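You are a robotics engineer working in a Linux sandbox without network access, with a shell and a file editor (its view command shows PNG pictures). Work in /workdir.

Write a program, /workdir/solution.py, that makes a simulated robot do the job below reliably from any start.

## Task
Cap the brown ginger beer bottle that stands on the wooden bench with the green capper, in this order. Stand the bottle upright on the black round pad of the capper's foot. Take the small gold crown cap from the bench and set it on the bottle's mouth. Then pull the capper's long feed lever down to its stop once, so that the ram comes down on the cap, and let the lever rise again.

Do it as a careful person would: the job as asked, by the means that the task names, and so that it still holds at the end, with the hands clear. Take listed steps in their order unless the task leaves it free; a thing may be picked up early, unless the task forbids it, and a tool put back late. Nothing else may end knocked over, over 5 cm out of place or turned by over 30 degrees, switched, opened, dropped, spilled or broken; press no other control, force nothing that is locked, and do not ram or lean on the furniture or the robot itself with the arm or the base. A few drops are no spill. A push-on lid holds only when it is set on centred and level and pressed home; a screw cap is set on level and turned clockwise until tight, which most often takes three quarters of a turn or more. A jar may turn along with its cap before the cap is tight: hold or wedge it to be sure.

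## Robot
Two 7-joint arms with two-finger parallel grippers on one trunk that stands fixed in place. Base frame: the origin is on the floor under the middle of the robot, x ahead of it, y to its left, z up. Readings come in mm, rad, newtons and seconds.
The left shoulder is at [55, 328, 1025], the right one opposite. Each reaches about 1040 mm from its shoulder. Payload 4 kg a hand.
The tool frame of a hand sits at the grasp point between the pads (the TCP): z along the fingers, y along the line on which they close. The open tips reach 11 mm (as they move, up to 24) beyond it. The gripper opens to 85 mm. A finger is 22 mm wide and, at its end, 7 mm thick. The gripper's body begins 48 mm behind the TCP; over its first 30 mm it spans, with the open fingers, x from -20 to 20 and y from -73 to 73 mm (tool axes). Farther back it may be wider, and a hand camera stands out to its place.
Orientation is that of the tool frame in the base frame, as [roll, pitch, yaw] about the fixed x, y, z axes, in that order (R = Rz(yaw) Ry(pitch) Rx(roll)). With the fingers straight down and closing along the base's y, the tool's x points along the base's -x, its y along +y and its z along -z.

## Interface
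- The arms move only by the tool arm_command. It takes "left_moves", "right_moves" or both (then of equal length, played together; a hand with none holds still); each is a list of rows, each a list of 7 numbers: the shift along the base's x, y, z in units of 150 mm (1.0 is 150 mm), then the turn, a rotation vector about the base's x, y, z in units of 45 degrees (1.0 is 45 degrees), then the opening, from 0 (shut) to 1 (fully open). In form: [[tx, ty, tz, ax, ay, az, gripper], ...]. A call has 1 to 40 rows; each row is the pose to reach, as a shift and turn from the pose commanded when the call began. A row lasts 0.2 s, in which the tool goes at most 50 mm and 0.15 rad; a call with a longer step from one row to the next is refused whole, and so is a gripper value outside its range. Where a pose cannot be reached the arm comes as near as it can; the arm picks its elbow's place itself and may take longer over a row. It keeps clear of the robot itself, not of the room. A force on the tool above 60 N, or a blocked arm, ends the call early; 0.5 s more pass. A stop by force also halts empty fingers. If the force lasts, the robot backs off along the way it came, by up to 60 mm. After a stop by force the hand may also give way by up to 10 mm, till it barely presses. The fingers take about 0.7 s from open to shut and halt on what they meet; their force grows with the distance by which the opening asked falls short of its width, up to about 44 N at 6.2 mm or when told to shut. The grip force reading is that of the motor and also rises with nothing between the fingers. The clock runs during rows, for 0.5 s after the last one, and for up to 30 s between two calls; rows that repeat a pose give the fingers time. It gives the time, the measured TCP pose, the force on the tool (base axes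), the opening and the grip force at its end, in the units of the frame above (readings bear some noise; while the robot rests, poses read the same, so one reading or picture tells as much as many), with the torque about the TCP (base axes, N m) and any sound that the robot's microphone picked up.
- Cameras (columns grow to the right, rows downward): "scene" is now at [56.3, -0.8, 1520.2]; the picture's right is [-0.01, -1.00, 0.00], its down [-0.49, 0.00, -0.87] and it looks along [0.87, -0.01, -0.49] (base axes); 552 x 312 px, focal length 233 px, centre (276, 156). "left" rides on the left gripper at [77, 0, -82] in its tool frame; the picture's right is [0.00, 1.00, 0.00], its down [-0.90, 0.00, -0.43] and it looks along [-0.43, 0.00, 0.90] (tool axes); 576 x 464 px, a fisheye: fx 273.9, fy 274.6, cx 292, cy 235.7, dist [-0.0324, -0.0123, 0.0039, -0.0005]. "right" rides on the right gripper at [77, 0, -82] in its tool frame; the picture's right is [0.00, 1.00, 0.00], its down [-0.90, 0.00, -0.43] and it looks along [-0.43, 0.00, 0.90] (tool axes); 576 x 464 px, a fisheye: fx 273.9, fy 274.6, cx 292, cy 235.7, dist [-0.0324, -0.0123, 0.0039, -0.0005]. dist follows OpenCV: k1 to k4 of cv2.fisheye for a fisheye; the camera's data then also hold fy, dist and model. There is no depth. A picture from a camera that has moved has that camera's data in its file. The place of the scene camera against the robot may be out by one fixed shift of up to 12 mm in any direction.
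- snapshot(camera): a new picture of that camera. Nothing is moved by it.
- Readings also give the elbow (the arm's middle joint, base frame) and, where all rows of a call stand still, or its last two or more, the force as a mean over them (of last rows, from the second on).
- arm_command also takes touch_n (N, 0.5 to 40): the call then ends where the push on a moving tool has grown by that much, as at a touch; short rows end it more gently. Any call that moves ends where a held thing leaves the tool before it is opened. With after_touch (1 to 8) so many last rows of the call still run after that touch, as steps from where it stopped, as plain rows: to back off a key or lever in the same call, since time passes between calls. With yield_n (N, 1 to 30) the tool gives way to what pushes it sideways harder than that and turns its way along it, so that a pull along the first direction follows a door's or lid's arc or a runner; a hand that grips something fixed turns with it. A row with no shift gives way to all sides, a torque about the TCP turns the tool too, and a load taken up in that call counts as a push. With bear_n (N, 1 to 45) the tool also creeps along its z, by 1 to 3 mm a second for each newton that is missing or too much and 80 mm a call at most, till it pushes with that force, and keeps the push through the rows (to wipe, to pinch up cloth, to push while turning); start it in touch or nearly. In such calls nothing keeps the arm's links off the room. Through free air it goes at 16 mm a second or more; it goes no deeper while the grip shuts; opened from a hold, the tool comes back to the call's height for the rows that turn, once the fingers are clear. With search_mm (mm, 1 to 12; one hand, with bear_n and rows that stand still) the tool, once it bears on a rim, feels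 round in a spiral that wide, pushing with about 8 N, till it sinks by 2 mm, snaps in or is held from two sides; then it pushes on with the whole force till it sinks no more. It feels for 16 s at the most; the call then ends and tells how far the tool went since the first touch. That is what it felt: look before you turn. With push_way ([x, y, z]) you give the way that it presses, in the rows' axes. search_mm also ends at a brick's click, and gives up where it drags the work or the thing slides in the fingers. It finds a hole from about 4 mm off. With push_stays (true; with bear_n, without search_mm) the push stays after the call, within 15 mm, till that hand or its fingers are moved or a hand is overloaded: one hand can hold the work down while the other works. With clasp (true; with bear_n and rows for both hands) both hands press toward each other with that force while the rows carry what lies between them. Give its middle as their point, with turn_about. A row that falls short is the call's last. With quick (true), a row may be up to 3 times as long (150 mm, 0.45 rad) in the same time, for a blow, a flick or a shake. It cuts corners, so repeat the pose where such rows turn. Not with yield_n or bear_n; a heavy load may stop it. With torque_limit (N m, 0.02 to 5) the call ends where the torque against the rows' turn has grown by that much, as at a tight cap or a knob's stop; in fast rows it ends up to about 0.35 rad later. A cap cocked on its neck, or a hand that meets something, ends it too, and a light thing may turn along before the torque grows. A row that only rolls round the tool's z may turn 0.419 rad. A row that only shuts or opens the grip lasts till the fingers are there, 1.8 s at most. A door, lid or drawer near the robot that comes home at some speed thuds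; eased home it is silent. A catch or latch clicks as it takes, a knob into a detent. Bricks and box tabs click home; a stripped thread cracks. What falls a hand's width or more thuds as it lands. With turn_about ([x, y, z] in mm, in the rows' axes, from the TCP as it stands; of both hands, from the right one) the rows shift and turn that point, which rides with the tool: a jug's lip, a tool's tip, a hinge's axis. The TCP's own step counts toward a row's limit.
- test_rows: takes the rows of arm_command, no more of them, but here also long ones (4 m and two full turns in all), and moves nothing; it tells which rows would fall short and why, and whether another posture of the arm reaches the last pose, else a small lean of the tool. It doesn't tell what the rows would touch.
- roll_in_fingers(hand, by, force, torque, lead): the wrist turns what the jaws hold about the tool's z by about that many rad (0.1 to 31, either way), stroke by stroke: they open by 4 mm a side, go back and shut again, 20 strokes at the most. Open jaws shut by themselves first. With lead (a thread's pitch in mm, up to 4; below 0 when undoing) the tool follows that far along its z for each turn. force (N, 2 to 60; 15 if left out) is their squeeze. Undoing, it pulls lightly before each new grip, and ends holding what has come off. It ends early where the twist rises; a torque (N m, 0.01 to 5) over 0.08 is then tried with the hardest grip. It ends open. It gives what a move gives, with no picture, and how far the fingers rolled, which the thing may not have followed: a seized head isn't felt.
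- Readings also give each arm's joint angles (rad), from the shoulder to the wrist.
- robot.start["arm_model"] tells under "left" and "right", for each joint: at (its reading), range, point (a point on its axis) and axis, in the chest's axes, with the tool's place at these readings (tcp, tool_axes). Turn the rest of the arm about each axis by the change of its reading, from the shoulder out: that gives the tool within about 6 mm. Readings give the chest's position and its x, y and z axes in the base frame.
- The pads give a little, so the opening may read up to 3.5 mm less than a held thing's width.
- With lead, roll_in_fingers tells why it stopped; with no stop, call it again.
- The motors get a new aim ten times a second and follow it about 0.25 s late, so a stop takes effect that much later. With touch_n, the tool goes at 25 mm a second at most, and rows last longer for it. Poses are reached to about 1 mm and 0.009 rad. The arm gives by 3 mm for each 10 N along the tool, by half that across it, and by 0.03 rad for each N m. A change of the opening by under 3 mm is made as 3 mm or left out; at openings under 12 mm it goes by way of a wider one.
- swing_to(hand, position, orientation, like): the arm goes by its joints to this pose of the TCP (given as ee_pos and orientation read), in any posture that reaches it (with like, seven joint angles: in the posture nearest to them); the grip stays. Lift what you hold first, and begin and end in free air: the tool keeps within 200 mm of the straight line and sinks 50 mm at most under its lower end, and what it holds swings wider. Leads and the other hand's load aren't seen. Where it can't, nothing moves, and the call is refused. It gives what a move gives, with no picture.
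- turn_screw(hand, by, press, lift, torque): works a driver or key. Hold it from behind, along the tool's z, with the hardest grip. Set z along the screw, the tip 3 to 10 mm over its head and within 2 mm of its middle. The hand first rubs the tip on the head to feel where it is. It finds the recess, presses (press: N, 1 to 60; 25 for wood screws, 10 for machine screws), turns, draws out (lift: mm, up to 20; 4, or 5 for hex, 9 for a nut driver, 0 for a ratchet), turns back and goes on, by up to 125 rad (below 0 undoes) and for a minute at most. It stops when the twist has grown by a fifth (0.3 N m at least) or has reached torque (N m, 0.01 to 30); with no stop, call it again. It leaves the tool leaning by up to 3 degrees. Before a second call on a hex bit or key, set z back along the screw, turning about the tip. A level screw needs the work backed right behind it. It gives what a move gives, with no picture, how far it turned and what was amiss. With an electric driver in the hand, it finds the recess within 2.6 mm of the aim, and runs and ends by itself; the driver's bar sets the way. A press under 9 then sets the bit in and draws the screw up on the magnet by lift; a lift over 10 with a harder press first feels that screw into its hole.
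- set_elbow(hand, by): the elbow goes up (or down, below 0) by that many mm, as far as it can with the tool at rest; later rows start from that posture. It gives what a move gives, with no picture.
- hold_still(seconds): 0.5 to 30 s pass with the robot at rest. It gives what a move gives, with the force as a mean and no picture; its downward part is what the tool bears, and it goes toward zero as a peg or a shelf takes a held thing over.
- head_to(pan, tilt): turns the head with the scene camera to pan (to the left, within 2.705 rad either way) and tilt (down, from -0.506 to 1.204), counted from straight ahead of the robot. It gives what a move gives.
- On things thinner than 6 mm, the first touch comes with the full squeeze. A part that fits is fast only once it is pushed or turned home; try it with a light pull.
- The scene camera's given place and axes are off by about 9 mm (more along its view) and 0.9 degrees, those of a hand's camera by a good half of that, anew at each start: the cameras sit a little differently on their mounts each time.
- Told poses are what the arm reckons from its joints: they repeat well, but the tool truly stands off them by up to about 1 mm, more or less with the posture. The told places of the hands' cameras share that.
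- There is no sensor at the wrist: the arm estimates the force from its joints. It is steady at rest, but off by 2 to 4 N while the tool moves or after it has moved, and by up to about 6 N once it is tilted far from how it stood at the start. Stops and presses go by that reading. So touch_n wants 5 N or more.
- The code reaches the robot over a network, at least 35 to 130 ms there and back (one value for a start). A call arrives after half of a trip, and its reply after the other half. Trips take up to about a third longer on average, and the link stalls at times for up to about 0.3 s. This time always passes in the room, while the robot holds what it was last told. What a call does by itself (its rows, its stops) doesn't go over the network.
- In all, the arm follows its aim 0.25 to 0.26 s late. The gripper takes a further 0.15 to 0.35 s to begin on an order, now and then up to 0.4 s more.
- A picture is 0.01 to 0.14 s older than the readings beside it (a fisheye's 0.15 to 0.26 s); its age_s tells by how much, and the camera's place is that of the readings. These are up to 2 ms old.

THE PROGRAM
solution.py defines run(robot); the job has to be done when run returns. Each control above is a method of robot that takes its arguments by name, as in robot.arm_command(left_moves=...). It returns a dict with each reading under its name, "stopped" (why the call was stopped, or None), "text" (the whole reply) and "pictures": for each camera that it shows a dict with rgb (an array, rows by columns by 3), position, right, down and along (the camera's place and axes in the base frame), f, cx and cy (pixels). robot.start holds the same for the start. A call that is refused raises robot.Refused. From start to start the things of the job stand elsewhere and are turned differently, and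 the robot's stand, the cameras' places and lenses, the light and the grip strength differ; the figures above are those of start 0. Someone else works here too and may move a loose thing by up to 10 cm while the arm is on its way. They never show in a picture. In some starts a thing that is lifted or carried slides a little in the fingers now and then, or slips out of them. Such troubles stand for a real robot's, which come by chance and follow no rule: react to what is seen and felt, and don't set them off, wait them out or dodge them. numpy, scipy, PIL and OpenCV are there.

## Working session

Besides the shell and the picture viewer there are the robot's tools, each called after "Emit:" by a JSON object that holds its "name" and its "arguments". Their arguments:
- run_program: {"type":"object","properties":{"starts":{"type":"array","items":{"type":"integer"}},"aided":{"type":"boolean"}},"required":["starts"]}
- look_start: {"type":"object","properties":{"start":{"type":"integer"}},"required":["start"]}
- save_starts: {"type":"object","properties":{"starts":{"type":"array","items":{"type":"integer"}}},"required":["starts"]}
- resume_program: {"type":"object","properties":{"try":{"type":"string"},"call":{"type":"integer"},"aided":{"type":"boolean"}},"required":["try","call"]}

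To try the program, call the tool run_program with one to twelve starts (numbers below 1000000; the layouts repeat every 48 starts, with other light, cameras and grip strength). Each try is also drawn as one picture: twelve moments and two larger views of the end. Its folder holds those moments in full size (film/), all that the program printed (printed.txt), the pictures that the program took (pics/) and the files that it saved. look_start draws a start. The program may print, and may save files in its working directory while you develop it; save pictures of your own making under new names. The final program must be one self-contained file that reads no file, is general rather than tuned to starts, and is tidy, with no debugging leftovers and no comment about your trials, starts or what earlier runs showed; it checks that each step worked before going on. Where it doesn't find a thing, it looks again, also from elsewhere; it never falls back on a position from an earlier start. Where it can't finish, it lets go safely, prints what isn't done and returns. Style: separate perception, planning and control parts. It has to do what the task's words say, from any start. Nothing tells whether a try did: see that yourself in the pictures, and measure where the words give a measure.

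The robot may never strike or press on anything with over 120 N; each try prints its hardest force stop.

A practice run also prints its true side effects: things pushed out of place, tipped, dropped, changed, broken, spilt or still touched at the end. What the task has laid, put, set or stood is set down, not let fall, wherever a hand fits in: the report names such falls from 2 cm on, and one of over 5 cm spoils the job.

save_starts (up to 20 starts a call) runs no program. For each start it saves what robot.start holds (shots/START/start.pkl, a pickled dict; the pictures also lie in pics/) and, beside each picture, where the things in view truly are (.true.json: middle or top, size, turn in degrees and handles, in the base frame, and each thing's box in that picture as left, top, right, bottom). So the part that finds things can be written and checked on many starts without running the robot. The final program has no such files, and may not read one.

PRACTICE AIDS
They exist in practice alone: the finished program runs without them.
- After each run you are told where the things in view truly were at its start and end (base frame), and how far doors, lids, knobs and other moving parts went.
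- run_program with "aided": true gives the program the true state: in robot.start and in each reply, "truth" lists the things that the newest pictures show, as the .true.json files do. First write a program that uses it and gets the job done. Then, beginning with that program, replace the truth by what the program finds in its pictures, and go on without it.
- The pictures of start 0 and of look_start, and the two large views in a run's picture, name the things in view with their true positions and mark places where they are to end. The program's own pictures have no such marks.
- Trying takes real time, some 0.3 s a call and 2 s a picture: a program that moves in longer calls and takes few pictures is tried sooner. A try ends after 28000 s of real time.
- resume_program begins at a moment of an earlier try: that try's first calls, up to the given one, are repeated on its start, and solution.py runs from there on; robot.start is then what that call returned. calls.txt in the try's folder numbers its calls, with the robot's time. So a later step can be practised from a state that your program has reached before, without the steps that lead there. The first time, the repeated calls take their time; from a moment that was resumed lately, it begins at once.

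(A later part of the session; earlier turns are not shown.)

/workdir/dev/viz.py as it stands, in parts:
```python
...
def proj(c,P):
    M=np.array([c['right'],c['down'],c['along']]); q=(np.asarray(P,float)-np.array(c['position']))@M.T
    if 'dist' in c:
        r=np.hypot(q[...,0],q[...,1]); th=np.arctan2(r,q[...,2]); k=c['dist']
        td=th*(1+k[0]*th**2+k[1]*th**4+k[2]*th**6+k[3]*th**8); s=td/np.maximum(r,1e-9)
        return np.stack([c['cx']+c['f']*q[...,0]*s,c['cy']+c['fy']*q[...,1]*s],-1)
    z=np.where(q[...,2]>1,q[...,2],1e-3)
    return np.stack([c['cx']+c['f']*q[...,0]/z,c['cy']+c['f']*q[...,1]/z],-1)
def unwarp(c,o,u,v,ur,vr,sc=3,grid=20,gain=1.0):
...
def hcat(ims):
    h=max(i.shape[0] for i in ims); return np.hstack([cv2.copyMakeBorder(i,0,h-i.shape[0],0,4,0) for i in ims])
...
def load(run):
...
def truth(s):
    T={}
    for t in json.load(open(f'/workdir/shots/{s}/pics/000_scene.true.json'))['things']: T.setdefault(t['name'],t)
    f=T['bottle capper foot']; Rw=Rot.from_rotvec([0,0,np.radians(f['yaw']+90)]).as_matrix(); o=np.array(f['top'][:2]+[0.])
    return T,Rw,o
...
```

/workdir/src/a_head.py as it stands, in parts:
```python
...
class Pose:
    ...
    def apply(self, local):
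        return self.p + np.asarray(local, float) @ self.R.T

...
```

Emit:
{"name": "run_program", "arguments": {"starts": [48,49,52,54,58,61,64,73,75,80], "aided": true}}

```text
start 48: the program ran to its end; ended at 107 s after 79 calls; force stops 0; side effects: none; picture: runs/011_start48/film.png
truly, at the start (base frame, mm): ginger beer bottle middle [622.0, 103.0, 1011.0], turned -54.0 degrees; bottle capper foot top [651.0, 255.0, 923.0], turned -45.0 degrees; crown cap middle [750.0, 66.0, 908.0], turned -44.0 degrees; left ginger beer bottle's neck top [622.0, 103.0, 1111.0], turned -54.0 degrees; bottle capper lever middle [676.0, 234.0, 1378.0], turned to -0.0 degrees (shut 0.0, open 85.0); jam jar middle [399.0, -344.0, 1209.0], turned -159.0 degrees; jam jar middle [470.0, -274.0, 1209.0], turned -179.0 degrees; jam jar middle [327.0, -421.0, 1209.0], turned -143.0 degrees; jam jar middle [469.0, -424.0, 1209.0], turned -118.0 degrees; jam jar middle [538.0, -351.0, 1209.0], turned -85.0 degrees; fruit press plate middle [332.0, 516.0, 1250.0], slid to 0.0 (shut 0.0, open 172.0); fruit press crank middle [298.0, 482.0, 1312.0], turned to 0.0 degrees (shut 0.0, open 360.0); jam jar middle [396.0, -494.0, 1209.0], turned -113.0 degrees; storage jar middle [471.0, -297.0, 1550.0], turned -139.0 degrees; capper ram middle [651.0, 255.0, 1232.0], slid to -0.0 (shut 0.0, open 50.0); strawberry middle [619.0, 506.0, 925.0], turned -133.0 degrees
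truly, at the end (base frame, mm): ginger beer bottle middle [651.0, 254.0, 1029.0], turned -38.0 degrees; bottle capper foot top [651.0, 255.0, 923.0], turned -45.0 degrees; left ginger beer bottle's neck top [651.0, 254.0, 1129.0], turned -38.0 degrees; bottle capper lever middle [676.0, 234.0, 1378.0], turned to -0.0 degrees (shut 0.0, open 85.0); capper ram middle [651.0, 255.0, 1232.0], slid to 0.0 (shut 0.0, open 50.0); jam jar middle [399.0, -344.0, 1209.0], turned -159.0 degrees; jam jar middle [470.0, -274.0, 1209.0], turned -179.0 degrees; jam jar middle [327.0, -421.0, 1209.0], turned -143.0 degrees; jam jar middle [469.0, -424.0, 1209.0], turned -118.0 degrees; jam jar middle [538.0, -351.0, 1209.0], turned -85.0 degrees; jam jar middle [396.0, -494.0, 1209.0], turned -113.0 degrees; can crusher ram middle [863.0, -14.0, 1166.0], slid to -0.0 (shut 0.0, open 115.0); food tin middle [396.0, -347.0, 895.0], turned -180.0 degrees; food tin middle [468.0, -276.0, 895.0], turned -142.0 degrees; strawberry middle [619.0, 506.0, 925.0], turned -133.0 degrees; strawberry middle [655.0, 502.0, 924.0], turned -45.0 degrees
truly, parts that move: bottle capper lever turns from 0 (shut) to 85 (open) degrees: -0 at the start, -0 to 54.9 on the way, -0 at the end; fruit press plate slides from 0 (shut) to 172 (open) mm: 0 at the start, 0 to 0 on the way, 0 at the end; fruit press crank turns from 0 (shut) to 360 (open) degrees: 0 at the start, 0 to 0 on the way, 0 at the end; capper ram slides from 0 (shut) to 50 (open) mm: -0 at the start, -0 to 32.3 on the way, 0 at the end; can crusher ram slides from 0 (shut) to 115 (open) mm: -0 at the start, -0 to -0 on the way, -0 at the end; can crusher lever turns from 0 (shut) to 85 (open) degrees: -0 at the start, -0 to -0 on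 the way, -0 at the end
l53 l34 l27 cap [  -0.71   -0.71 1133.  ] 0 bottle [ -0.71  -0.71 923.  ]
l45 55:53.1/11 57:54.9/11 59:55.1/19 61:55.3/26 63:55.6/31 None
l56 elbow [3, 3, 6, 6]

start 49: the program ran to its end; ended at 1 s after 2 calls; force stops 0; side effects: none; picture: runs/011_start49/film.png
truly, at the start (base frame, mm): ginger beer bottle middle [411.0, -59.0, 1011.0], turned -173.0 degrees; bottle capper foot top [590.0, -330.0, 923.0], turned -90.0 degrees; crown cap middle [562.0, -518.0, 908.0], turned 144.0 degrees; left ginger beer bottle's neck top [411.0, -59.0, 1111.0], turned -173.0 degrees; bottle capper lever middle [594.0, -363.0, 1378.0], turned to -0.0 degrees (shut 0.0, open 85.0); gingham jar cover middle [448.0, 367.0, 906.0], its own corners [[531.0, 445.0, 906.0], [374.0, 450.0, 906.0], [366.0, 293.0, 906.0], [524.0, 288.0, 906.0]], 100% lying open; capper ram middle [590.0, -330.0, 1232.0], slid to -0.0 (shut 0.0, open 50.0); fruit press plate middle [550.0, 80.0, 1250.0], slid to 0.0 (shut 0.0, open 172.0); fruit press crank middle [502.0, 80.0, 1312.0], turned to 0.0 degrees (shut 0.0, open 360.0); ice cream maker lid middle [697.0, 470.0, 1073.0], turned to -0.0 degrees (shut 0.0, open 100.0); gingham jar cover middle [448.0, 607.0, 905.0], its own corners [[524.0, 692.0, 906.0], [367.0, 683.0, 906.0], [373.0, 526.0, 906.0], [531.0, 535.0, 906.0]], 100% lying open; ice cream paddle middle [700.0, 470.0, 1010.0], turned to -0.0 degrees (shut 0.0, open 360.0); can crusher ram middle [550.0, -670.0, 1166.0], slid to -0.0 (shut 0.0, open 115.0); ice cream maker middle [696.0, 470.0, 986.0], turned -90.0 degrees; food tin middle [86.0, -576.0, 895.0], turned 173.0 degrees
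truly, at the end (base frame, mm): ginger beer bottle middle [411.0, -59.0, 1011.0], turned -173.0 degrees; bottle capper foot top [590.0, -330.0, 923.0], turned -90.0 degrees; crown cap middle [562.0, -518.0, 908.0], turned 144.0 degrees; left ginger beer bottle's neck top [411.0, -59.0, 1111.0], turned -173.0 degrees; bottle capper lever middle [594.0, -363.0, 1378.0], turned to -0.0 degrees (shut 0.0, open 85.0); gingham jar cover middle [448.0, 367.0, 906.0], its own corners [[531.0, 445.0, 906.0], [374.0, 450.0, 906.0], [366.0, 293.0, 906.0], [524.0, 288.0, 906.0]], 100% lying open; capper ram middle [590.0, -330.0, 1232.0], slid to -0.0 (shut 0.0, open 50.0); fruit press plate middle [550.0, 80.0, 1250.0], slid to 0.0 (shut 0.0, open 172.0); fruit press crank middle [502.0, 80.0, 1312.0], turned to 0.0 degrees (shut 0.0, open 360.0); ice cream maker lid middle [697.0, 470.0, 1073.0], turned to -0.0 degrees (shut 0.0, open 100.0); gingham jar cover middle [448.0, 607.0, 905.0], its own corners [[524.0, 692.0, 906.0], [367.0, 683.0, 906.0], [373.0, 526.0, 906.0], [531.0, 535.0, 906.0]], 100% lying open; ice cream paddle middle [700.0, 470.0, 1010.0], turned to -0.0 degrees (shut 0.0, open 360.0); can crusher ram middle [550.0, -670.0, 1166.0], slid to -0.0 (shut 0.0, open 115.0); jam jar middle [88.0, -576.0, 1209.0], turned 136.0 degrees; ice cream maker middle [696.0, 470.0, 986.0], turned -90.0 degrees; food tin middle [86.0, -576.0, 895.0], turned 173.0 degrees
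truly, parts that move: bottle capper lever turns from 0 (shut) to 85 (open) degrees: -0 at the start, -0 to -0 on the way, -0 at the end; capper ram slides from 0 (shut) to 50 (open) mm: -0 at the start, -0 to -0 on the way, -0 at the end; fruit press plate slides from 0 (shut) to 172 (open) mm: 0 at the start, 0 to 0 on the way, 0 at the end; fruit press crank turns from 0 (shut) to 360 (open) degrees: 0 at the start, 0 to 0 on the way, 0 at the end; ice cream maker lid turns from 0 (shut) to 100 (open) degrees: -0 at the start, -0 to -0 on the way, -0 at the end; ice cream paddle turns from 0 (shut) to 360 (open) degrees: -0 at the start, -0 to -0 on the way, -0 at the end; can crusher ram slides from 0 (shut) to 115 (open) mm: -0 at the start, -0 to -0 on the way, -0 at the end
l29A SETBACK no way
elbow []

start 52: the program ran to its end; ended at 138 s after 85 calls; force stops 0; side effects: none; picture: runs/011_start52/film.png
truly, at the start (base frame, mm): ginger beer bottle middle [348.0, 270.0, 1011.0], turned 65.0 degrees; bottle capper foot top [651.0, 255.0, 923.0], turned -45.0 degrees; crown cap middle [426.0, 140.0, 908.0], turned 14.0 degrees; left ginger beer bottle's neck top [348.0, 270.0, 1111.0], turned 65.0 degrees; bottle capper lever middle [676.0, 234.0, 1378.0], turned to -0.0 degrees (shut 0.0, open 85.0); jam jar middle [399.0, -344.0, 1209.0], turned -159.0 degrees; jam jar middle [470.0, -274.0, 1209.0], turned -179.0 degrees; jam jar middle [327.0, -421.0, 1209.0], turned -143.0 degrees; jam jar middle [469.0, -424.0, 1209.0], turned -118.0 degrees; jam jar middle [538.0, -351.0, 1209.0], turned -85.0 degrees; fruit press plate middle [332.0, 516.0, 1250.0], slid to 0.0 (shut 0.0, open 172.0); jam jar middle [396.0, -494.0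, 1209.0], turned -113.0 degrees; storage jar middle [471.0, -297.0, 1550.0], turned -139.0 degrees; capper ram middle [651.0, 255.0, 1232.0], slid to -0.0 (shut 0.0, open 50.0); strawberry middle [619.0, 506.0, 925.0], turned -133.0 degrees; strawberry middle [616.0, 537.0, 923.0], turned 137.0 degrees
truly, at the end (base frame, mm): ginger beer bottle middle [652.0, 255.0, 1029.0], turned 18.0 degrees; bottle capper foot top [651.0, 255.0, 923.0], turned -45.0 degrees; crown cap middle [-49497.0, -76650.0, -99997.0], turned -15.0 degrees; left ginger beer bottle's neck top [652.0, 255.0, 1129.0], turned 18.0 degrees; bottle capper lever middle [676.0, 234.0, 1378.0], turned to -0.0 degrees (shut 0.0, open 85.0); capper ram middle [651.0, 255.0, 1232.0], slid to 0.0 (shut 0.0, open 50.0); can crusher ram middle [863.0, -14.0, 1166.0], slid to -0.0 (shut 0.0, open 115.0); strawberry middle [619.0, 506.0, 925.0], turned -133.0 degrees; strawberry middle [655.0, 502.0, 924.0], turned -45.0 degrees; empty drink can middle [930.0, 138.0, 962.0], turned -45.0 degrees; can crusher lever middle [888.0, -34.0, 1346.0], turned to -0.0 degrees (shut 0.0, open 85.0); fruit press plate middle [332.0, 516.0, 1250.0], slid to 0.0 (shut 0.0, open 172.0); berry bowl middle [636.0, 523.0, 926.0], turned -135.0 degrees; fruit press crank middle [298.0, 482.0, 1312.0], turned to 0.0 degrees (shut 0.0, open 360.0); jam jar middle [470.0, -274.0, 1209.0], turned -179.0 degrees; strawberry middle [616.0, 537.0, 923.0], turned 137.0 degrees
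truly, parts that move: bottle capper lever turns from 0 (shut) to 85 (open) degrees: -0 at the start, -0 to 54.8 on the way, -0 at the end; fruit press plate slides from 0 (shut) to 172 (open) mm: 0 at the start, 0 to 0 on the way, 0 at the end; capper ram slides from 0 (shut) to 50 (open) mm: -0 at the start, -0 to 32.2 on the way, 0 at the end; can crusher ram slides from 0 (shut) to 115 (open) mm: -0 at the start, -0 to -0 on the way, -0 at the end; fruit press crank turns from 0 (shut) to 360 (open) degrees: 0 at the start, 0 to 0 on the way, 0 at the end; can crusher lever turns from 0 (shut) to 85 (open) degrees: -0 at the start, -0 to -0 on the way, -0 at the end; hops jar clip turns from 0 (shut) to 80 (open) degrees: -0 at the start, -0 to -0 on the way, -0 at the end; hops jar lid turns from 0 (shut) to 125 (open) degrees: -0 at the start, -0 to -0 on the way, -0 at the end
l30 r33    SLID b lifted bottle [20.  0. -1.] [17.  0. -0.] 0 58.7
   SLID b over bottle [17.  0.  0.] [13.  1.  1.] 0 58.7
r27A cap [   0.    0. 1133.] 0 bottle [  0.71  -0.71 923.  ]
r36 55:52.8/12 57:54.6/14 59:55.0/22 61:56.5/23 63:58.2/24 None
r56 elbow [8, 9, 10, 22]

start 54: the program ran to its end; ended at 128 s after 81 calls; force stops 0; side effects: none; picture: runs/011_start54/film.png
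truly, at the start (base frame, mm): ginger beer bottle middle [669.0, 311.0, 1011.0], turned -66.0 degrees; bottle capper foot top [721.0, 255.0, 923.0], turned -45.0 degrees; crown cap middle [829.0, -182.0, 908.0], turned -71.0 degrees; left ginger beer bottle's neck top [669.0, 311.0, 1111.0], turned -66.0 degrees; bottle capper lever middle [747.0, 234.0, 1378.0], turned to -0.0 degrees (shut 0.0, open 85.0); jam jar middle [469.0, -344.0, 1209.0], turned -159.0 degrees; jam jar middle [398.0, -421.0, 1209.0], turned -143.0 degrees; jam jar middle [541.0, -274.0, 1209.0], turned -179.0 degrees; fruit press plate middle [403.0, 516.0, 1250.0], slid to 0.0 (shut 0.0, open 172.0); fruit press crank middle [369.0, 482.0, 1312.0], turned to 0.0 degrees (shut 0.0, open 360.0); jam jar middle [467.0, -494.0, 1209.0], turned -113.0 degrees; food tin middle [466.0, -347.0, 895.0], turned -180.0 degrees; jam jar middle [609.0, -351.0, 1209.0], turned -85.0 degrees; food tin middle [399.0, -419.0, 895.0], turned 180.0 degrees; food tin middle [539.0, -276.0, 895.0], turned -142.0 degrees; food tin middle [322.0, -491.0, 895.0], turned -89.0 degrees
truly, at the end (base frame, mm): ginger beer bottle middle [720.0, 256.0, 1029.0], turned -66.0 degrees; bottle capper foot top [721.0, 255.0, 923.0], turned -45.0 degrees; left ginger beer bottle's neck top [720.0, 256.0, 1129.0], turned -66.0 degrees; bottle capper lever middle [747.0, 234.0, 1378.0], turned to -0.0 degrees (shut 0.0, open 85.0); capper ram middle [721.0, 255.0, 1232.0], slid to 0.0 (shut 0.0, open 50.0); jam jar middle [469.0, -344.0, 1209.0], turned -159.0 degrees; jam jar middle [398.0, -421.0, 1209.0], turned -143.0 degrees; jam jar middle [541.0, -274.0, 1209.0], turned -179.0 degrees; food tin middle [466.0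, -347.0, 895.0], turned -180.0 degrees; jam jar middle [609.0, -351.0, 1209.0], turned -85.0 degrees; food tin middle [399.0, -419.0, 895.0], turned 180.0 degrees; food tin middle [539.0, -276.0, 895.0], turned -142.0 degrees; food tin middle [322.0, -491.0, 895.0], turned -89.0 degrees; food tin middle [539.0, -421.0, 895.0], turned -108.0 degrees; can crusher ram middle [933.0, -14.0, 1166.0], slid to -0.0 (shut 0.0, open 115.0); food tin middle [465.0, -491.0, 895.0], turned 178.0 degrees
truly, parts that move: bottle capper lever turns from 0 (shut) to 85 (open) degrees: -0 at the start, -0 to 54.8 on the way, -0 at the end; fruit press plate slides from 0 (shut) to 172 (open) mm: 0 at the start, 0 to 0 on the way, 0 at the end; fruit press crank turns from 0 (shut) to 360 (open) degrees: 0 at the start, 0 to 0 on the way, 0 at the end; capper ram slides from 0 (shut) to 50 (open) mm: -0 at the start, -0 to 32.2 on the way, 0 at the end; can crusher ram slides from 0 (shut) to 115 (open) mm: -0 at the start, -0 to -0 on the way, -0 at the end; hops jar clip turns from 0 (shut) to 80 (open) degrees: -0 at the start, -0 to -0 on the way, -0 at the end
l80 l34 l17    SLID c below wn cap [-6. -2. 23.] [-6. -0. 23.] 0 32.4
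cap [   0.71    0.71 1133.  ] 0 bottle [  0.     1.41 923.  ]
l60 55:53.3/11 57:53.4/18 59:55.4/18 61:55.4/25 63:55.8/32 None
l56 elbow [2, 3, 4, 5]

start 58: the program ran to its end; ended at 137 s after 84 calls; force stops 0; side effects: none; picture: runs/011_start58/film.png
truly, at the start (base frame, mm): ginger beer bottle middle [460.0, -44.0, 1011.0], turned 54.0 degrees; bottle capper foot top [690.0, -330.0, 923.0], turned -90.0 degrees; crown cap middle [461.0, -243.0, 908.0], turned 0.0 degrees; left ginger beer bottle's neck top [460.0, -44.0, 1111.0], turned 54.0 degrees; bottle capper lever middle [694.0, -363.0, 1378.0], turned to -0.0 degrees (shut 0.0, open 85.0); gingham jar cover middle [548.0, 367.0, 906.0], its own corners [[631.0, 445.0, 906.0], [474.0, 450.0, 906.0], [466.0, 293.0, 906.0], [624.0, 288.0, 906.0]], 100% lying open; capper ram middle [690.0, -330.0, 1232.0], slid to -0.0 (shut 0.0, open 50.0); food tin middle [186.0, -576.0, 895.0], turned 173.0 degrees; fruit press crank middle [602.0, 80.0, 1312.0], turned to 0.0 degrees (shut 0.0, open 360.0); gingham jar cover middle [548.0, 607.0, 905.0], its own corners [[624.0, 692.0, 906.0], [467.0, 683.0, 906.0], [473.0, 526.0, 906.0], [631.0, 535.0, 906.0]], 100% lying open; fruit press plate middle [650.0, 80.0, 1250.0], slid to 0.0 (shut 0.0, open 172.0); ice cream maker switch middle [687.0, 502.0, 940.0], turned to -9.0 degrees (shut -9.0, open 9.0); can crusher ram middle [650.0, -670.0, 1166.0], slid to -0.0 (shut 0.0, open 115.0); food tin middle [84.0, -575.0, 895.0], turned 135.0 degrees; ice cream maker lid middle [797.0, 470.0, 1073.0], turned to -0.0 degrees (shut 0.0, open 100.0)
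truly, at the end (base frame, mm): ginger beer bottle middle [690.0, -330.0, 1029.0], turned 104.0 degrees; bottle capper foot top [690.0, -330.0, 923.0], turned -90.0 degrees; crown cap middle [-89150.0, -19250.0, -99996.0], turned -4.0 degrees; left ginger beer bottle's neck top [690.0, -330.0, 1129.0], turned 104.0 degrees; bottle capper lever middle [694.0, -363.0, 1378.0], turned to -0.0 degrees (shut 0.0, open 85.0); capper ram middle [690.0, -330.0, 1232.0], slid to 0.0 (shut 0.0, open 50.0); fruit press plate middle [650.0, 80.0, 1250.0], slid to 0.0 (shut 0.0, open 172.0); strawberry middle [845.0, -130.0, 925.0], turned -178.0 degrees; strawberry middle [868.0, -158.0, 924.0], turned -90.0 degrees; fruit press crank middle [602.0, 80.0, 1312.0], turned to 0.0 degrees (shut 0.0, open 360.0); berry bowl middle [870.0, -130.0, 926.0], turned -180.0 degrees; strawberry middle [866.0, -106.0, 923.0], turned 92.0 degrees; strawberry middle [894.0, -131.0, 926.0], turned 0.0 degrees; can crusher ram middle [650.0, -670.0, 1166.0], slid to -0.0 (shut 0.0, open 115.0)
truly, parts that move: bottle capper lever turns from 0 (shut) to 85 (open) degrees: -0 at the start, -0 to 55 on the way, -0 at the end; capper ram slides from 0 (shut) to 50 (open) mm: -0 at the start, -0 to 32.3 on the way, 0 at the end; fruit press crank turns from 0 (shut) to 360 (open) degrees: 0 at the start, 0 to 0 on the way, 0 at the end; fruit press plate slides from 0 (shut) to 172 (open) mm: 0 at the start, 0 to 0 on the way, 0 at the end; ice cream maker switch turns from -9 (shut) to 9 (open) degrees: -9 at the start, -9 to -9 on the way, -9 at the end; can crusher ram slides from 0 (shut) to 115 (open) mm: -0 at the start, -0 to -0 on the way, -0 at the end; ice cream maker lid turns from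 0 (shut) to 100 (open) degrees: -0 at the start, -0 to -0 on the way, -0 at the end; popcorn maker hood turns from 0 (shut) to 100 (open) degrees: -0 at the start, -0 to -0 on the way, -0 at the end
l32 l18A    SLID b before bottle [19. -2. -7.] [18. -2. -5.] 0 59.5
l23 cap [  -1.    0. 1133.] 0 bottle [  0.   0. 923.]
r34A    off [0.14] [ 0.25  0.05 -1.74  0.5   2.24  1.33 -1.09] [ 0.11  0.04 -1.83  0.51  2.2   1.31 -1.12]
r45 55:52.8/14 57:54.7/14 59:55.0/25 61:55.5/35 63:56.7/37 None
r54 elbow [7, 8, 8, 8]

start 61: the program ran to its end; ended at 172 s after 93 calls; force stops 0; side effects: none; picture: runs/011_start61/film.png
truly, at the start (base frame, mm): ginger beer bottle middle [378.0, 277.0, 1011.0], turned 112.0 degrees; bottle capper foot top [651.0, 255.0, 923.0], turned -45.0 degrees; crown cap middle [681.0, -37.0, 908.0], turned 107.0 degrees; left ginger beer bottle's neck top [378.0, 277.0, 1111.0], turned 112.0 degrees; bottle capper lever middle [676.0, 234.0, 1378.0], turned to -0.0 degrees (shut 0.0, open 85.0); jam jar middle [399.0, -344.0, 1209.0], turned -159.0 degrees; jam jar middle [470.0, -274.0, 1209.0], turned -179.0 degrees; jam jar middle [327.0, -421.0, 1209.0], turned -143.0 degrees; capper ram middle [651.0, 255.0, 1232.0], slid to -0.0 (shut 0.0, open 50.0); jam jar middle [469.0, -424.0, 1209.0], turned -118.0 degrees; jam jar middle [538.0, -351.0, 1209.0], turned -85.0 degrees; jam jar middle [396.0, -494.0, 1209.0], turned -113.0 degrees; jam jar middle [251.0, -492.0, 1209.0], turned -179.0 degrees; fruit press plate middle [332.0, 516.0, 1250.0], slid to 0.0 (shut 0.0, open 172.0); storage jar middle [471.0, -297.0, 1550.0], turned -139.0 degrees; strawberry middle [619.0, 506.0, 925.0], turned -133.0 degrees
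truly, at the end (base frame, mm): ginger beer bottle middle [651.0, 256.0, 1029.0], turned 81.0 degrees; bottle capper foot top [651.0, 255.0, 923.0], turned -45.0 degrees; crown cap middle [-49497.0, -76650.0, -99996.0], turned 171.0 degrees; left ginger beer bottle's neck top [651.0, 256.0, 1129.0], turned 81.0 degrees; bottle capper lever middle [676.0, 234.0, 1378.0], turned to -0.0 degrees (shut 0.0, open 85.0); capper ram middle [651.0, 255.0, 1232.0], slid to 0.0 (shut 0.0, open 50.0); fruit press crank middle [298.0, 482.0, 1312.0], turned to 0.0 degrees (shut 0.0, open 360.0); fruit press plate middle [332.0, 516.0, 1250.0], slid to 0.0 (shut 0.0, open 172.0); can crusher ram middle [863.0, -14.0, 1166.0], slid to -0.0 (shut 0.0, open 115.0); pickle jar middle [823.0, 353.0, 1549.0], turned -5.0 degrees; can crusher lever middle [888.0, -34.0, 1346.0], turned to -0.0 degrees (shut 0.0, open 85.0); strawberry middle [655.0, 502.0, 924.0], turned -45.0 degrees; strawberry middle [619.0, 506.0, 925.0], turned -133.0 degrees; berry bowl middle [636.0, 523.0, 926.0], turned -135.0 degrees; strawberry middle [616.0, 537.0, 923.0], turned 137.0 degrees; strawberry middle [654.0, 540.0, 926.0], turned 45.0 degrees
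truly, parts that move: bottle capper lever turns from 0 (shut) to 85 (open) degrees: -0 at the start, -0 to 54.9 on the way, -0 at the end; capper ram slides from 0 (shut) to 50 (open) mm: -0 at the start, -0 to 32.3 on the way, 0 at the end; fruit press plate slides from 0 (shut) to 172 (open) mm: 0 at the start, 0 to 0 on the way, 0 at the end; fruit press crank turns from 0 (shut) to 360 (open) degrees: 0 at the start, 0 to 0 on the way, 0 at the end; can crusher ram slides from 0 (shut) to 115 (open) mm: -0 at the start, -0 to -0 on the way, -0 at the end; can crusher lever turns from 0 (shut) to 85 (open) degrees: -0 at the start, -0 to -0 on the way, -0 at the end; hops jar clip turns from 0 (shut) to 80 (open) degrees: -0 at the start, -0 to -0 on the way, -0 at the end; yeast jar clip turns from 0 (shut) to 80 (open) degrees: -0 at the start, -0 to -0 on the way, -0 at the end
l53 r34A r27    off [0.08, 0.12, 0.14] [ 1.47  0.87  1.18  1.91 -2.5   0.11  1.62] [ 1.46  0.85  1.16  1.9  -2.62  0.09  1.75]
r25    MOVED c look wn cap [-185. -228.  908.] -> [-108. -224.  908.] tilt 0 hand at 86
r27 cap [   0.      1.41 1133.  ] 0 bottle [  0.71   0.71 923.  ]
r31 55:52.7/18 57:54.5/18 59:54.8/29 61:55.7/34 63:57.2/35 None
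r40 elbow [5, 5, 6, 6]

start 64: the program ran to its end; ended at 126 s after 81 calls; force stops 0; side effects: none; picture: runs/011_start64/film.png
truly, at the start (base frame, mm): ginger beer bottle middle [354.0, 318.0, 1011.0], turned 20.0 degrees; bottle capper foot top [686.0, 290.0, 923.0], turned -45.0 degrees; crown cap middle [643.0, 31.0, 908.0], turned -141.0 degrees; left ginger beer bottle's neck top [354.0, 318.0, 1111.0], turned 20.0 degrees; bottle capper lever middle [712.0, 270.0, 1378.0], turned to -0.0 degrees (shut 0.0, open 85.0); jam jar middle [434.0, -309.0, 1209.0], turned -159.0 degrees; jam jar middle [362.0, -385.0, 1209.0], turned -143.0 degrees; jam jar middle [505.0, -239.0, 1209.0], turned -179.0 degrees; jam jar middle [504.0, -389.0, 1209.0], turned -118.0 degrees; jam jar middle [431.0, -458.0, 1209.0], turned -113.0 degrees; jam jar middle [286.0, -457.0, 1209.0], turned -179.0 degrees; jam jar middle [574.0, -316.0, 1209.0], turned -85.0 degrees; fruit press plate middle [368.0, 552.0, 1250.0], slid to 0.0 (shut 0.0, open 172.0); jam jar middle [359.0, -531.0, 1209.0], turned -131.0 degrees; capper ram middle [686.0, 290.0, 1232.0], slid to -0.0 (shut 0.0, open 50.0); food tin middle [431.0, -312.0, 895.0], turned -180.0 degrees
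truly, at the end (base frame, mm): ginger beer bottle middle [687.0, 290.0, 1029.0], turned -55.0 degrees; bottle capper foot top [686.0, 290.0, 923.0], turned -45.0 degrees; crown cap middle [-49462.0, -76615.0, -99996.0], turned -81.0 degrees; left ginger beer bottle's neck top [687.0, 290.0, 1129.0], turned -55.0 degrees; bottle capper lever middle [712.0, 270.0, 1378.0], turned to -0.0 degrees (shut 0.0, open 85.0); capper ram middle [686.0, 290.0, 1232.0], slid to 0.0 (shut 0.0, open 50.0); fruit press crank middle [334.0, 517.0, 1312.0], turned to 0.0 degrees (shut 0.0, open 360.0); fruit press plate middle [368.0, 552.0, 1250.0], slid to 0.0 (shut 0.0, open 172.0); can crusher ram middle [898.0, 21.0, 1166.0], slid to -0.0 (shut 0.0, open 115.0); strawberry middle [654.0, 541.0, 925.0], turned -133.0 degrees; can crusher lever middle [924.0, 1.0, 1346.0], turned to -0.0 degrees (shut 0.0, open 85.0); strawberry middle [690.0, 538.0, 924.0], turned -45.0 degrees; berry bowl middle [672.0, 559.0, 926.0], turned -135.0 degrees; empty drink can middle [995.0, 203.0, 962.0], turned -45.0 degrees; strawberry middle [652.0, 573.0, 923.0], turned 137.0 degrees; strawberry middle [689.0, 575.0, 926.0], turned 45.0 degrees
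truly, parts that move: bottle capper lever turns from 0 (shut) to 85 (open) degrees: -0 at the start, -0 to 55 on the way, -0 at the end; fruit press plate slides from 0 (shut) to 172 (open) mm: 0 at the start, 0 to 0 on the way, 0 at the end; capper ram slides from 0 (shut) to 50 (open) mm: -0 at the start, -0 to 32.3 on the way, 0 at the end; can crusher ram slides from 0 (shut) to 115 (open) mm: -0 at the start, -0 to -0 on the way, -0 at the end; fruit press crank turns from 0 (shut) to 360 (open) degrees: 0 at the start, 0 to 0 on the way, 0 at the end; can crusher lever turns from 0 (shut) to 85 (open) degrees: -0 at the start, -0 to -0 on the way, -0 at the end; hops jar clip turns from 0 (shut) to 80 (open) degrees: -0 at the start, -0 to -0 on the way, -0 at the end; yeast jar clip turns from 0 (shut) to 80 (open) degrees: -0 at the start, -0 to -0 on the way, -0 at the end
l34    off [0.13] [-1.7  -0.16 -1.47  1.29 -0.32  1.7  -2.33] [-1.7  -0.08 -1.6   1.29 -0.22  1.67 -2.43]
l33 r34A r27 cap [   0.71   -0.71 1133.  ] 0 bottle [  0.71  -0.71 923.  ]
r37 55:53.0/13 57:54.9/15 59:55.0/26 61:55.3/35 63:56.1/42 None
r56 elbow [4, 10, 17, 34]

start 73: the program ran to its end; ended at 166 s after 89 calls; force stops 0; side effects: none; picture: runs/011_start73/film.png
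truly, at the start (base frame, mm): ginger beer bottle middle [419.0, 221.0, 1011.0], turned -62.0 degrees; bottle capper foot top [651.0, 255.0, 923.0], turned -45.0 degrees; crown cap middle [750.0, -4.0, 908.0], turned -149.0 degrees; left ginger beer bottle's neck top [419.0, 221.0, 1111.0], turned -62.0 degrees; bottle capper lever middle [676.0, 234.0, 1378.0], turned to -0.0 degrees (shut 0.0, open 85.0); jam jar middle [399.0, -344.0, 1209.0], turned -159.0 degrees; jam jar middle [470.0, -274.0, 1209.0], turned -179.0 degrees; jam jar middle [327.0, -421.0, 1209.0], turned -143.0 degrees; jam jar middle [469.0, -424.0, 1209.0], turned -118.0 degrees; jam jar middle [538.0, -351.0, 1209.0], turned -85.0 degrees; fruit press plate middle [332.0, 516.0, 1250.0], slid to 0.0 (shut 0.0, open 172.0); fruit press crank middle [298.0, 482.0, 1312.0], turned to 0.0 degrees (shut 0.0, open 360.0); jam jar middle [396.0, -494.0, 1209.0], turned -113.0 degrees; capper ram middle [651.0, 255.0, 1232.0], slid to -0.0 (shut 0.0, open 50.0); strawberry middle [619.0, 506.0, 925.0], turned -133.0 degrees; strawberry middle [616.0, 537.0, 923.0], turned 137.0 degrees
truly, at the end (base frame, mm): ginger beer bottle middle [652.0, 255.0, 1029.0], turned -92.0 degrees; bottle capper foot top [651.0, 255.0, 923.0], turned -45.0 degrees; crown cap middle [-49497.0, -76650.0, -99996.0], turned -89.0 degrees; left ginger beer bottle's neck top [652.0, 255.0, 1129.0], turned -92.0 degrees; bottle capper lever middle [676.0, 234.0, 1378.0], turned to -0.0 degrees (shut 0.0, open 85.0); capper ram middle [651.0, 255.0, 1232.0], slid to 0.0 (shut 0.0, open 50.0); fruit press crank middle [298.0, 482.0, 1312.0], turned to 0.0 degrees (shut 0.0, open 360.0); fruit press plate middle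 [332.0, 516.0, 1250.0], slid to 0.0 (shut 0.0, open 172.0); can crusher ram middle [863.0, -14.0, 1166.0], slid to -0.0 (shut 0.0, open 115.0); can crusher lever middle [888.0, -34.0, 1346.0], turned to -0.0 degrees (shut 0.0, open 85.0); strawberry middle [655.0, 502.0, 924.0], turned -45.0 degrees; strawberry middle [619.0, 506.0, 925.0], turned -133.0 degrees; berry bowl middle [636.0, 523.0, 926.0], turned -135.0 degrees; strawberry middle [616.0, 537.0, 923.0], turned 137.0 degrees; strawberry middle [654.0, 540.0, 926.0], turned 45.0 degrees
truly, parts that move: bottle capper lever turns from 0 (shut) to 85 (open) degrees: -0 at the start, -0 to 54.8 on the way, -0 at the end; fruit press plate slides from 0 (shut) to 172 (open) mm: 0 at the start, 0 to 0 on the way, 0 at the end; fruit press crank turns from 0 (shut) to 360 (open) degrees: 0 at the start, 0 to 0 on the way, 0 at the end; capper ram slides from 0 (shut) to 50 (open) mm: -0 at the start, -0 to 32.2 on the way, 0 at the end; can crusher ram slides from 0 (shut) to 115 (open) mm: -0 at the start, -0 to -0 on the way, -0 at the end; can crusher lever turns from 0 (shut) to 85 (open) degrees: -0 at the start, -0 to -0 on the way, -0 at the end; hops jar clip turns from 0 (shut) to 80 (open) degrees: -0 at the start, -0 to -0 on the way, -0 at the end; hops jar lid turns from 0 (shut) to 125 (open) degrees: -0 at the start, -0 to -0 on the way, -0 at the end
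l38 r34A r4 cap [  -0.     -1.41 1133.  ] 0 bottle [  0.71  -0.71 923.  ]
r43A 55:52.9/16 57:54.7/15 59:55.1/26 61:55.7/32 63:57.4/34 None
r50 elbow [8, 9, 9, 10]

start 75: the program ran to its end; ended at 131 s after 81 calls; force stops 0; side effects: none; picture: runs/011_start75/film.png
truly, at the start (base frame, mm): ginger beer bottle middle [474.0, 315.0, 1011.0], turned 37.0 degrees; bottle capper foot top [792.0, 255.0, 923.0], turned -45.0 degrees; crown cap middle [808.0, -96.0, 908.0], turned 111.0 degrees; left ginger beer bottle's neck top [474.0, 315.0, 1111.0], turned 37.0 degrees; bottle capper lever middle [818.0, 234.0, 1378.0], turned to -0.0 degrees (shut 0.0, open 85.0); jam jar middle [468.0, -421.0, 1209.0], turned -143.0 degrees; jam jar middle [392.0, -492.0, 1209.0], turned -179.0 degrees; jam jar middle [540.0, -344.0, 1209.0], turned -159.0 degrees; fruit press plate middle [474.0, 516.0, 1250.0], slid to 0.0 (shut 0.0, open 172.0); fruit press crank middle [440.0, 482.0, 1312.0], turned to 0.0 degrees (shut 0.0, open 360.0); jam jar middle [611.0, -274.0, 1209.0], turned -179.0 degrees; jam jar middle [466.0, -566.0, 1209.0], turned -131.0 degrees; jam jar middle [610.0, -424.0, 1209.0], turned -118.0 degrees; food tin middle [470.0, -419.0, 895.0], turned 180.0 degrees; food tin middle [393.0, -491.0, 895.0], turned -89.0 degrees; food tin middle [537.0, -347.0, 895.0], turned -180.0 degrees
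truly, at the end (base frame, mm): ginger beer bottle middle [793.0, 255.0, 1029.0], turned 21.0 degrees; bottle capper foot top [792.0, 255.0, 923.0], turned -45.0 degrees; left ginger beer bottle's neck top [793.0, 255.0, 1129.0], turned 21.0 degrees; bottle capper lever middle [818.0, 234.0, 1378.0], turned to -0.0 degrees (shut 0.0, open 85.0); capper ram middle [792.0, 255.0, 1232.0], slid to 0.0 (shut 0.0, open 50.0); jam jar middle [468.0, -421.0, 1209.0], turned -143.0 degrees; jam jar middle [392.0, -492.0, 1209.0], turned -179.0 degrees; jam jar middle [540.0, -344.0, 1209.0], turned -159.0 degrees; jam jar middle [611.0, -274.0, 1209.0], turned -179.0 degrees; jam jar middle [610.0, -424.0, 1209.0], turned -118.0 degrees; food tin middle [470.0, -419.0, 895.0], turned 180.0 degrees; food tin middle [393.0, -491.0, 895.0], turned -89.0 degrees; food tin middle [537.0, -347.0, 895.0], turned -180.0 degrees; jam jar middle [680.0, -351.0, 1209.0], turned -85.0 degrees; food tin middle [536.0, -491.0, 895.0], turned 178.0 degrees; food tin middle [322.0, -562.0, 895.0], turned -162.0 degrees
truly, parts that move: bottle capper lever turns from 0 (shut) to 85 (open) degrees: -0 at the start, -0 to 54.8 on the way, -0 at the end; fruit press plate slides from 0 (shut) to 172 (open) mm: 0 at the start, 0 to 0 on the way, 0 at the end; fruit press crank turns from 0 (shut) to 360 (open) degrees: 0 at the start, 0 to 0 on the way, 0 at the end; capper ram slides from 0 (shut) to 50 (open) mm: -0 at the start, -0 to 32.3 on the way, 0 at the end; can crusher ram slides from 0 (shut) to 115 (open) mm: -0 at the start, -0 to -0 on the way, -0 at the end
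l38 l34 l27    SLID c facing wn cap [-9.  0. 19.] [-10.  -0.  17.] 14 33.5
cap [   0.71   -0.71 1133.  ] 0 bottle [  0.71  -0.71 923.  ]
l50 55:53.1/10 57:53.2/16 59:55.0/18 61:55.4/24 63:55.8/30 None
l56 elbow [3, 4, 5, 6]

start 80: the program ran to its end; ended at 70 s after 51 calls; force stops 0; side effects: none; picture: runs/011_start80/film.png
truly, at the start (base frame, mm): ginger beer bottle middle [444.0, 129.0, 1011.0], turned 91.0 degrees; bottle capper foot top [651.0, 255.0, 923.0], turned -45.0 degrees; crown cap middle [518.0, 231.0, 908.0], turned -141.0 degrees; left ginger beer bottle's neck top [444.0, 129.0, 1111.0], turned 91.0 degrees; bottle capper lever middle [676.0, 234.0, 1378.0], turned to -0.0 degrees (shut 0.0, open 85.0); jam jar middle [399.0, -344.0, 1209.0], turned -159.0 degrees; jam jar middle [470.0, -274.0, 1209.0], turned -179.0 degrees; jam jar middle [327.0, -421.0, 1209.0], turned -143.0 degrees; jam jar middle [469.0, -424.0, 1209.0], turned -118.0 degrees; jam jar middle [538.0, -351.0, 1209.0], turned -85.0 degrees; fruit press plate middle [332.0, 516.0, 1250.0], slid to 0.0 (shut 0.0, open 172.0); fruit press crank middle [298.0, 482.0, 1312.0], turned to 0.0 degrees (shut 0.0, open 360.0); jam jar middle [396.0, -494.0, 1209.0], turned -113.0 degrees; capper ram middle [651.0, 255.0, 1232.0], slid to -0.0 (shut 0.0, open 50.0); strawberry middle [619.0, 506.0, 925.0], turned -133.0 degrees; strawberry middle [616.0, 537.0, 923.0], turned 137.0 degrees
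truly, at the end (base frame, mm): ginger beer bottle middle [651.0, 255.0, 1029.0], turned 107.0 degrees; bottle capper foot top [651.0, 255.0, 923.0], turned -45.0 degrees; crown cap middle [518.0, 231.0, 908.0], turned -141.0 degrees; left ginger beer bottle's neck top [651.0, 255.0, 1129.0], turned 107.0 degrees; bottle capper lever middle [676.0, 234.0, 1378.0], turned to -0.0 degrees (shut 0.0, open 85.0); capper ram middle [651.0, 255.0, 1232.0], slid to -0.0 (shut 0.0, open 50.0); jam jar middle [399.0, -344.0, 1209.0], turned -159.0 degrees; jam jar middle [470.0, -274.0, 1209.0], turned -179.0 degrees; jam jar middle [327.0, -421.0, 1209.0], turned -143.0 degrees; jam jar middle [469.0, -424.0, 1209.0], turned -118.0 degrees; jam jar middle [538.0, -351.0, 1209.0], turned -85.0 degrees; jam jar middle [396.0, -494.0, 1209.0], turned -113.0 degrees; can crusher ram middle [863.0, -14.0, 1166.0], slid to -0.0 (shut 0.0, open 115.0); strawberry middle [655.0, 502.0, 924.0], turned -45.0 degrees; strawberry middle [619.0, 506.0, 925.0], turned -133.0 degrees; berry bowl middle [636.0, 523.0, 926.0], turned -135.0 degrees
truly, parts that move: bottle capper lever turns from 0 (shut) to 85 (open) degrees: -0 at the start, -0 to -0 on the way, -0 at the end; fruit press plate slides from 0 (shut) to 172 (open) mm: 0 at the start, 0 to 0 on the way, 0 at the end; fruit press crank turns from 0 (shut) to 360 (open) degrees: 0 at the start, 0 to 0 on the way, 0 at the end; capper ram slides from 0 (shut) to 50 (open) mm: -0 at the start, -0 to -0 on the way, -0 at the end; can crusher lever turns from 0 (shut) to 85 (open) degrees: -0 at the start, -0 to -0 on the way, -0 at the end; can crusher ram slides from 0 (shut) to 115 (open) mm: -0 at the start, -0 to -0 on the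 way, -0 at the end
l55 l34 l23 LOST CAP
elbow [3, 4, 25, 27]
```

```bash
cd /workdir/dev; cat > data.py <<'E'
import pickle,glob,os,sys,json
import numpy as np
sys.path.insert(0,'/workdir/dev')
exec(''.join(open(f'/workdir/src/{n}.py').read() for n in('a_head','b_model','c_perception') if os.path.exists(f'/workdir/src/{n}.py')),globals())
np.set_printoptions(precision=2,suppress=True,linewidth=170)
from viz import hcat,vcat
def runs(pat='01[01]_*'): return sorted(os.path.basename(os.path.dirname(p)) for p in glob.glob(f'/workdir/runs/{pat}/log.pkl'))
def pics(run):
    """list of dicts: tag,name,pic,tool(Pose),truth(dict),reading ; true site"""
    Rw,o,log=pickle.load(open(f'/workdir/runs/{run}/log.pkl','rb')); out=[]; last=None; known={}
    for tag,r in log:
        if 'left_ee_pos' in r: last=r
        T={}
        for t in r.get('truth') or []: T.setdefault(t['name'],t)
        known={**known,**T}
        for n,c in r.get('pictures',{}).items():
            tool=None if n=='scene' else Pose(np.array(last[n+'_ee_pos']),Rotation.from_euler('xyz',last[n+'_orientation']).as_matrix())
            out.append(dict(tag=tag,name=n,pic=c,tool=tool,truth=known,seen=T,reading=last))
    return Pose(o,Rw),out
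def foot_of(t): return np.array(t['centre'][:2]+[t['foot_top_z'][0]])
E
cat > /tmp/m.py <<'E'
import sys; sys.path.insert(0,'/workdir/dev')
from data import *
import viz
def col(c,P):
    px=viz.proj(c,np.array(P,float))-0.5; im=cv2.GaussianBlur(c['rgb'].astype(np.float32),(0,0),0.7)
    return np.median([ndimage.map_coordinates(im[...,k],px[:,::-1].T,order=1) for k in range(3)],axis=1)
for run in runs():
    site,L=pics(run)
    for tag in('head','survey'):
        e=[e for e in L if e['tag']==tag]
        if not e: continue
        e=e[0 if tag=='head' else 1]; c=e['pic']
        A=dict(foot=site.apply([[-70,0,921],[-90,10,921],[-90,-10,921]]),pad=site.apply([[0,0,923]]),bench=site.apply([[-200,-120,905],[-60,-110,905],[100,-100,905],[-200,-60,905],[60,-150,905]]),
          bottle=[foot_of(e['truth']['ginger beer bottle'])+[0,0,z] for z in(110,130,150)],cap=[e['truth']['crown cap']['centre']])
        print(run[4:].ljust(8),tag.ljust(6),' '.join(f"{k} {' '.join(f'{v:3.0f}' for v in col(c,P))} |" for k,P in A.items()))
E
python3 /tmp/m.py; cat > /tmp/m2.py <<'E'
import sys; sys.path.insert(0,'/workdir/dev')
from viz import *
ims=[]
for run,tag,i in (('010_start3','survey',1),('011_start75','survey',0)):
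    c=[c for c in load(run) if c['tag']==tag][i]
    ims.append(unwarp(c,[0,0,921],[1,0,0],[0,1,0],(-160,130),(-80,80),sc=2.2,grid=20))
cv2.imwrite('/workdir/pics/a.png',hcat(ims))
E
python3 /tmp/m2.py
```

```text
start22  survey foot  78  86  51 | pad  27  21  16 | bench 148 112  69 | bottle  63  57  46 | cap 195 149  31 |
start3   survey foot  67  80  46 | pad  19  17  15 | bench 142 113  73 | bottle  39  21   4 | cap 127  98   2 |
start48  head   foot  49  58  22 | pad   8   6   3 | bench 109  78  41 | bottle  61  28   5 | cap  82  55   8 |
start48  survey foot  49  63  24 | pad  13  12   9 | bench 121  96  55 | bottle  72  37   6 | cap  69  35   4 |
start49  head   foot  39  47  12 | pad  10   6   4 | bench 145 138 137 | bottle  51  23   2 | cap 200 193 192 |
start52  head   foot  36  47  14 | pad  19  28  10 | bench 102  84  48 | bottle  32  15   1 | cap  84  65  29 |
start52  survey foot  47  62  24 | pad  10   9   4 | bench 106  82  40 | bottle  52  34   5 | cap 121  94   1 |
start54  head   foot  53  67  35 | pad   8   7   4 | bench 109  82  46 | bottle  58  30   8 | cap 111  91  33 |
start54  survey foot  82  98  58 | pad  21  18  17 | bench 159 118  76 | bottle  84  46  21 | cap   0   0   0 |
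start58  head   foot  44  55  21 | pad   6   4   4 | bench 102  75  41 | bottle  40  18   1 | cap  95  71  14 |
start58  survey foot  57  66  34 | pad  11   9   9 | bench 121  88  52 | bottle  39  19   1 | cap 126  95   4 |
start61  head   foot  61  69  28 | pad  41  47  20 | bench 158 119  74 | bottle  59  32   4 | cap 163 127  82 |
start61  survey foot  78  92  48 | pad  29  25  19 | bench 156 124  78 | bottle  58  34   9 | cap   0   0   0 |
start64  head   foot  47  57  18 | pad  11  10   3 | bench 113  88  46 | bottle  39  20   1 | cap 123  94  49 |
start64  survey foot  65  75  33 | pad  20  16  10 | bench 135 102  56 | bottle  38  21   3 | cap 139 106   6 |
start73  head   foot  52  65  31 | pad   8   8   6 | bench 111  85  49 | bottle  48  23   2 | cap  70  53   3 |
start73  survey foot  57  68  36 | pad  11  11   9 | bench 113  85  50 | bottle  34  16   1 | cap  83  65   2 |
start75  head   foot  58  71  32 | pad  18  19  13 | bench 143 115  76 | bottle  55  28   4 | cap 139 110  61 |
start75  survey foot  63  76  40 | pad  16  15  13 | bench 131  98  56 | bottle  44  27   9 | cap   0   0   0 |
start80  head   foot  39  50  15 | pad   6   6   2 | bench  93  66  28 | bottle  57  33   4 | cap 102  78  42 |
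start80  survey foot  60  70  32 | pad  11   8   4 | bench 132  95  54 | bottle  65  31   3 | cap 148 107   7 |
```

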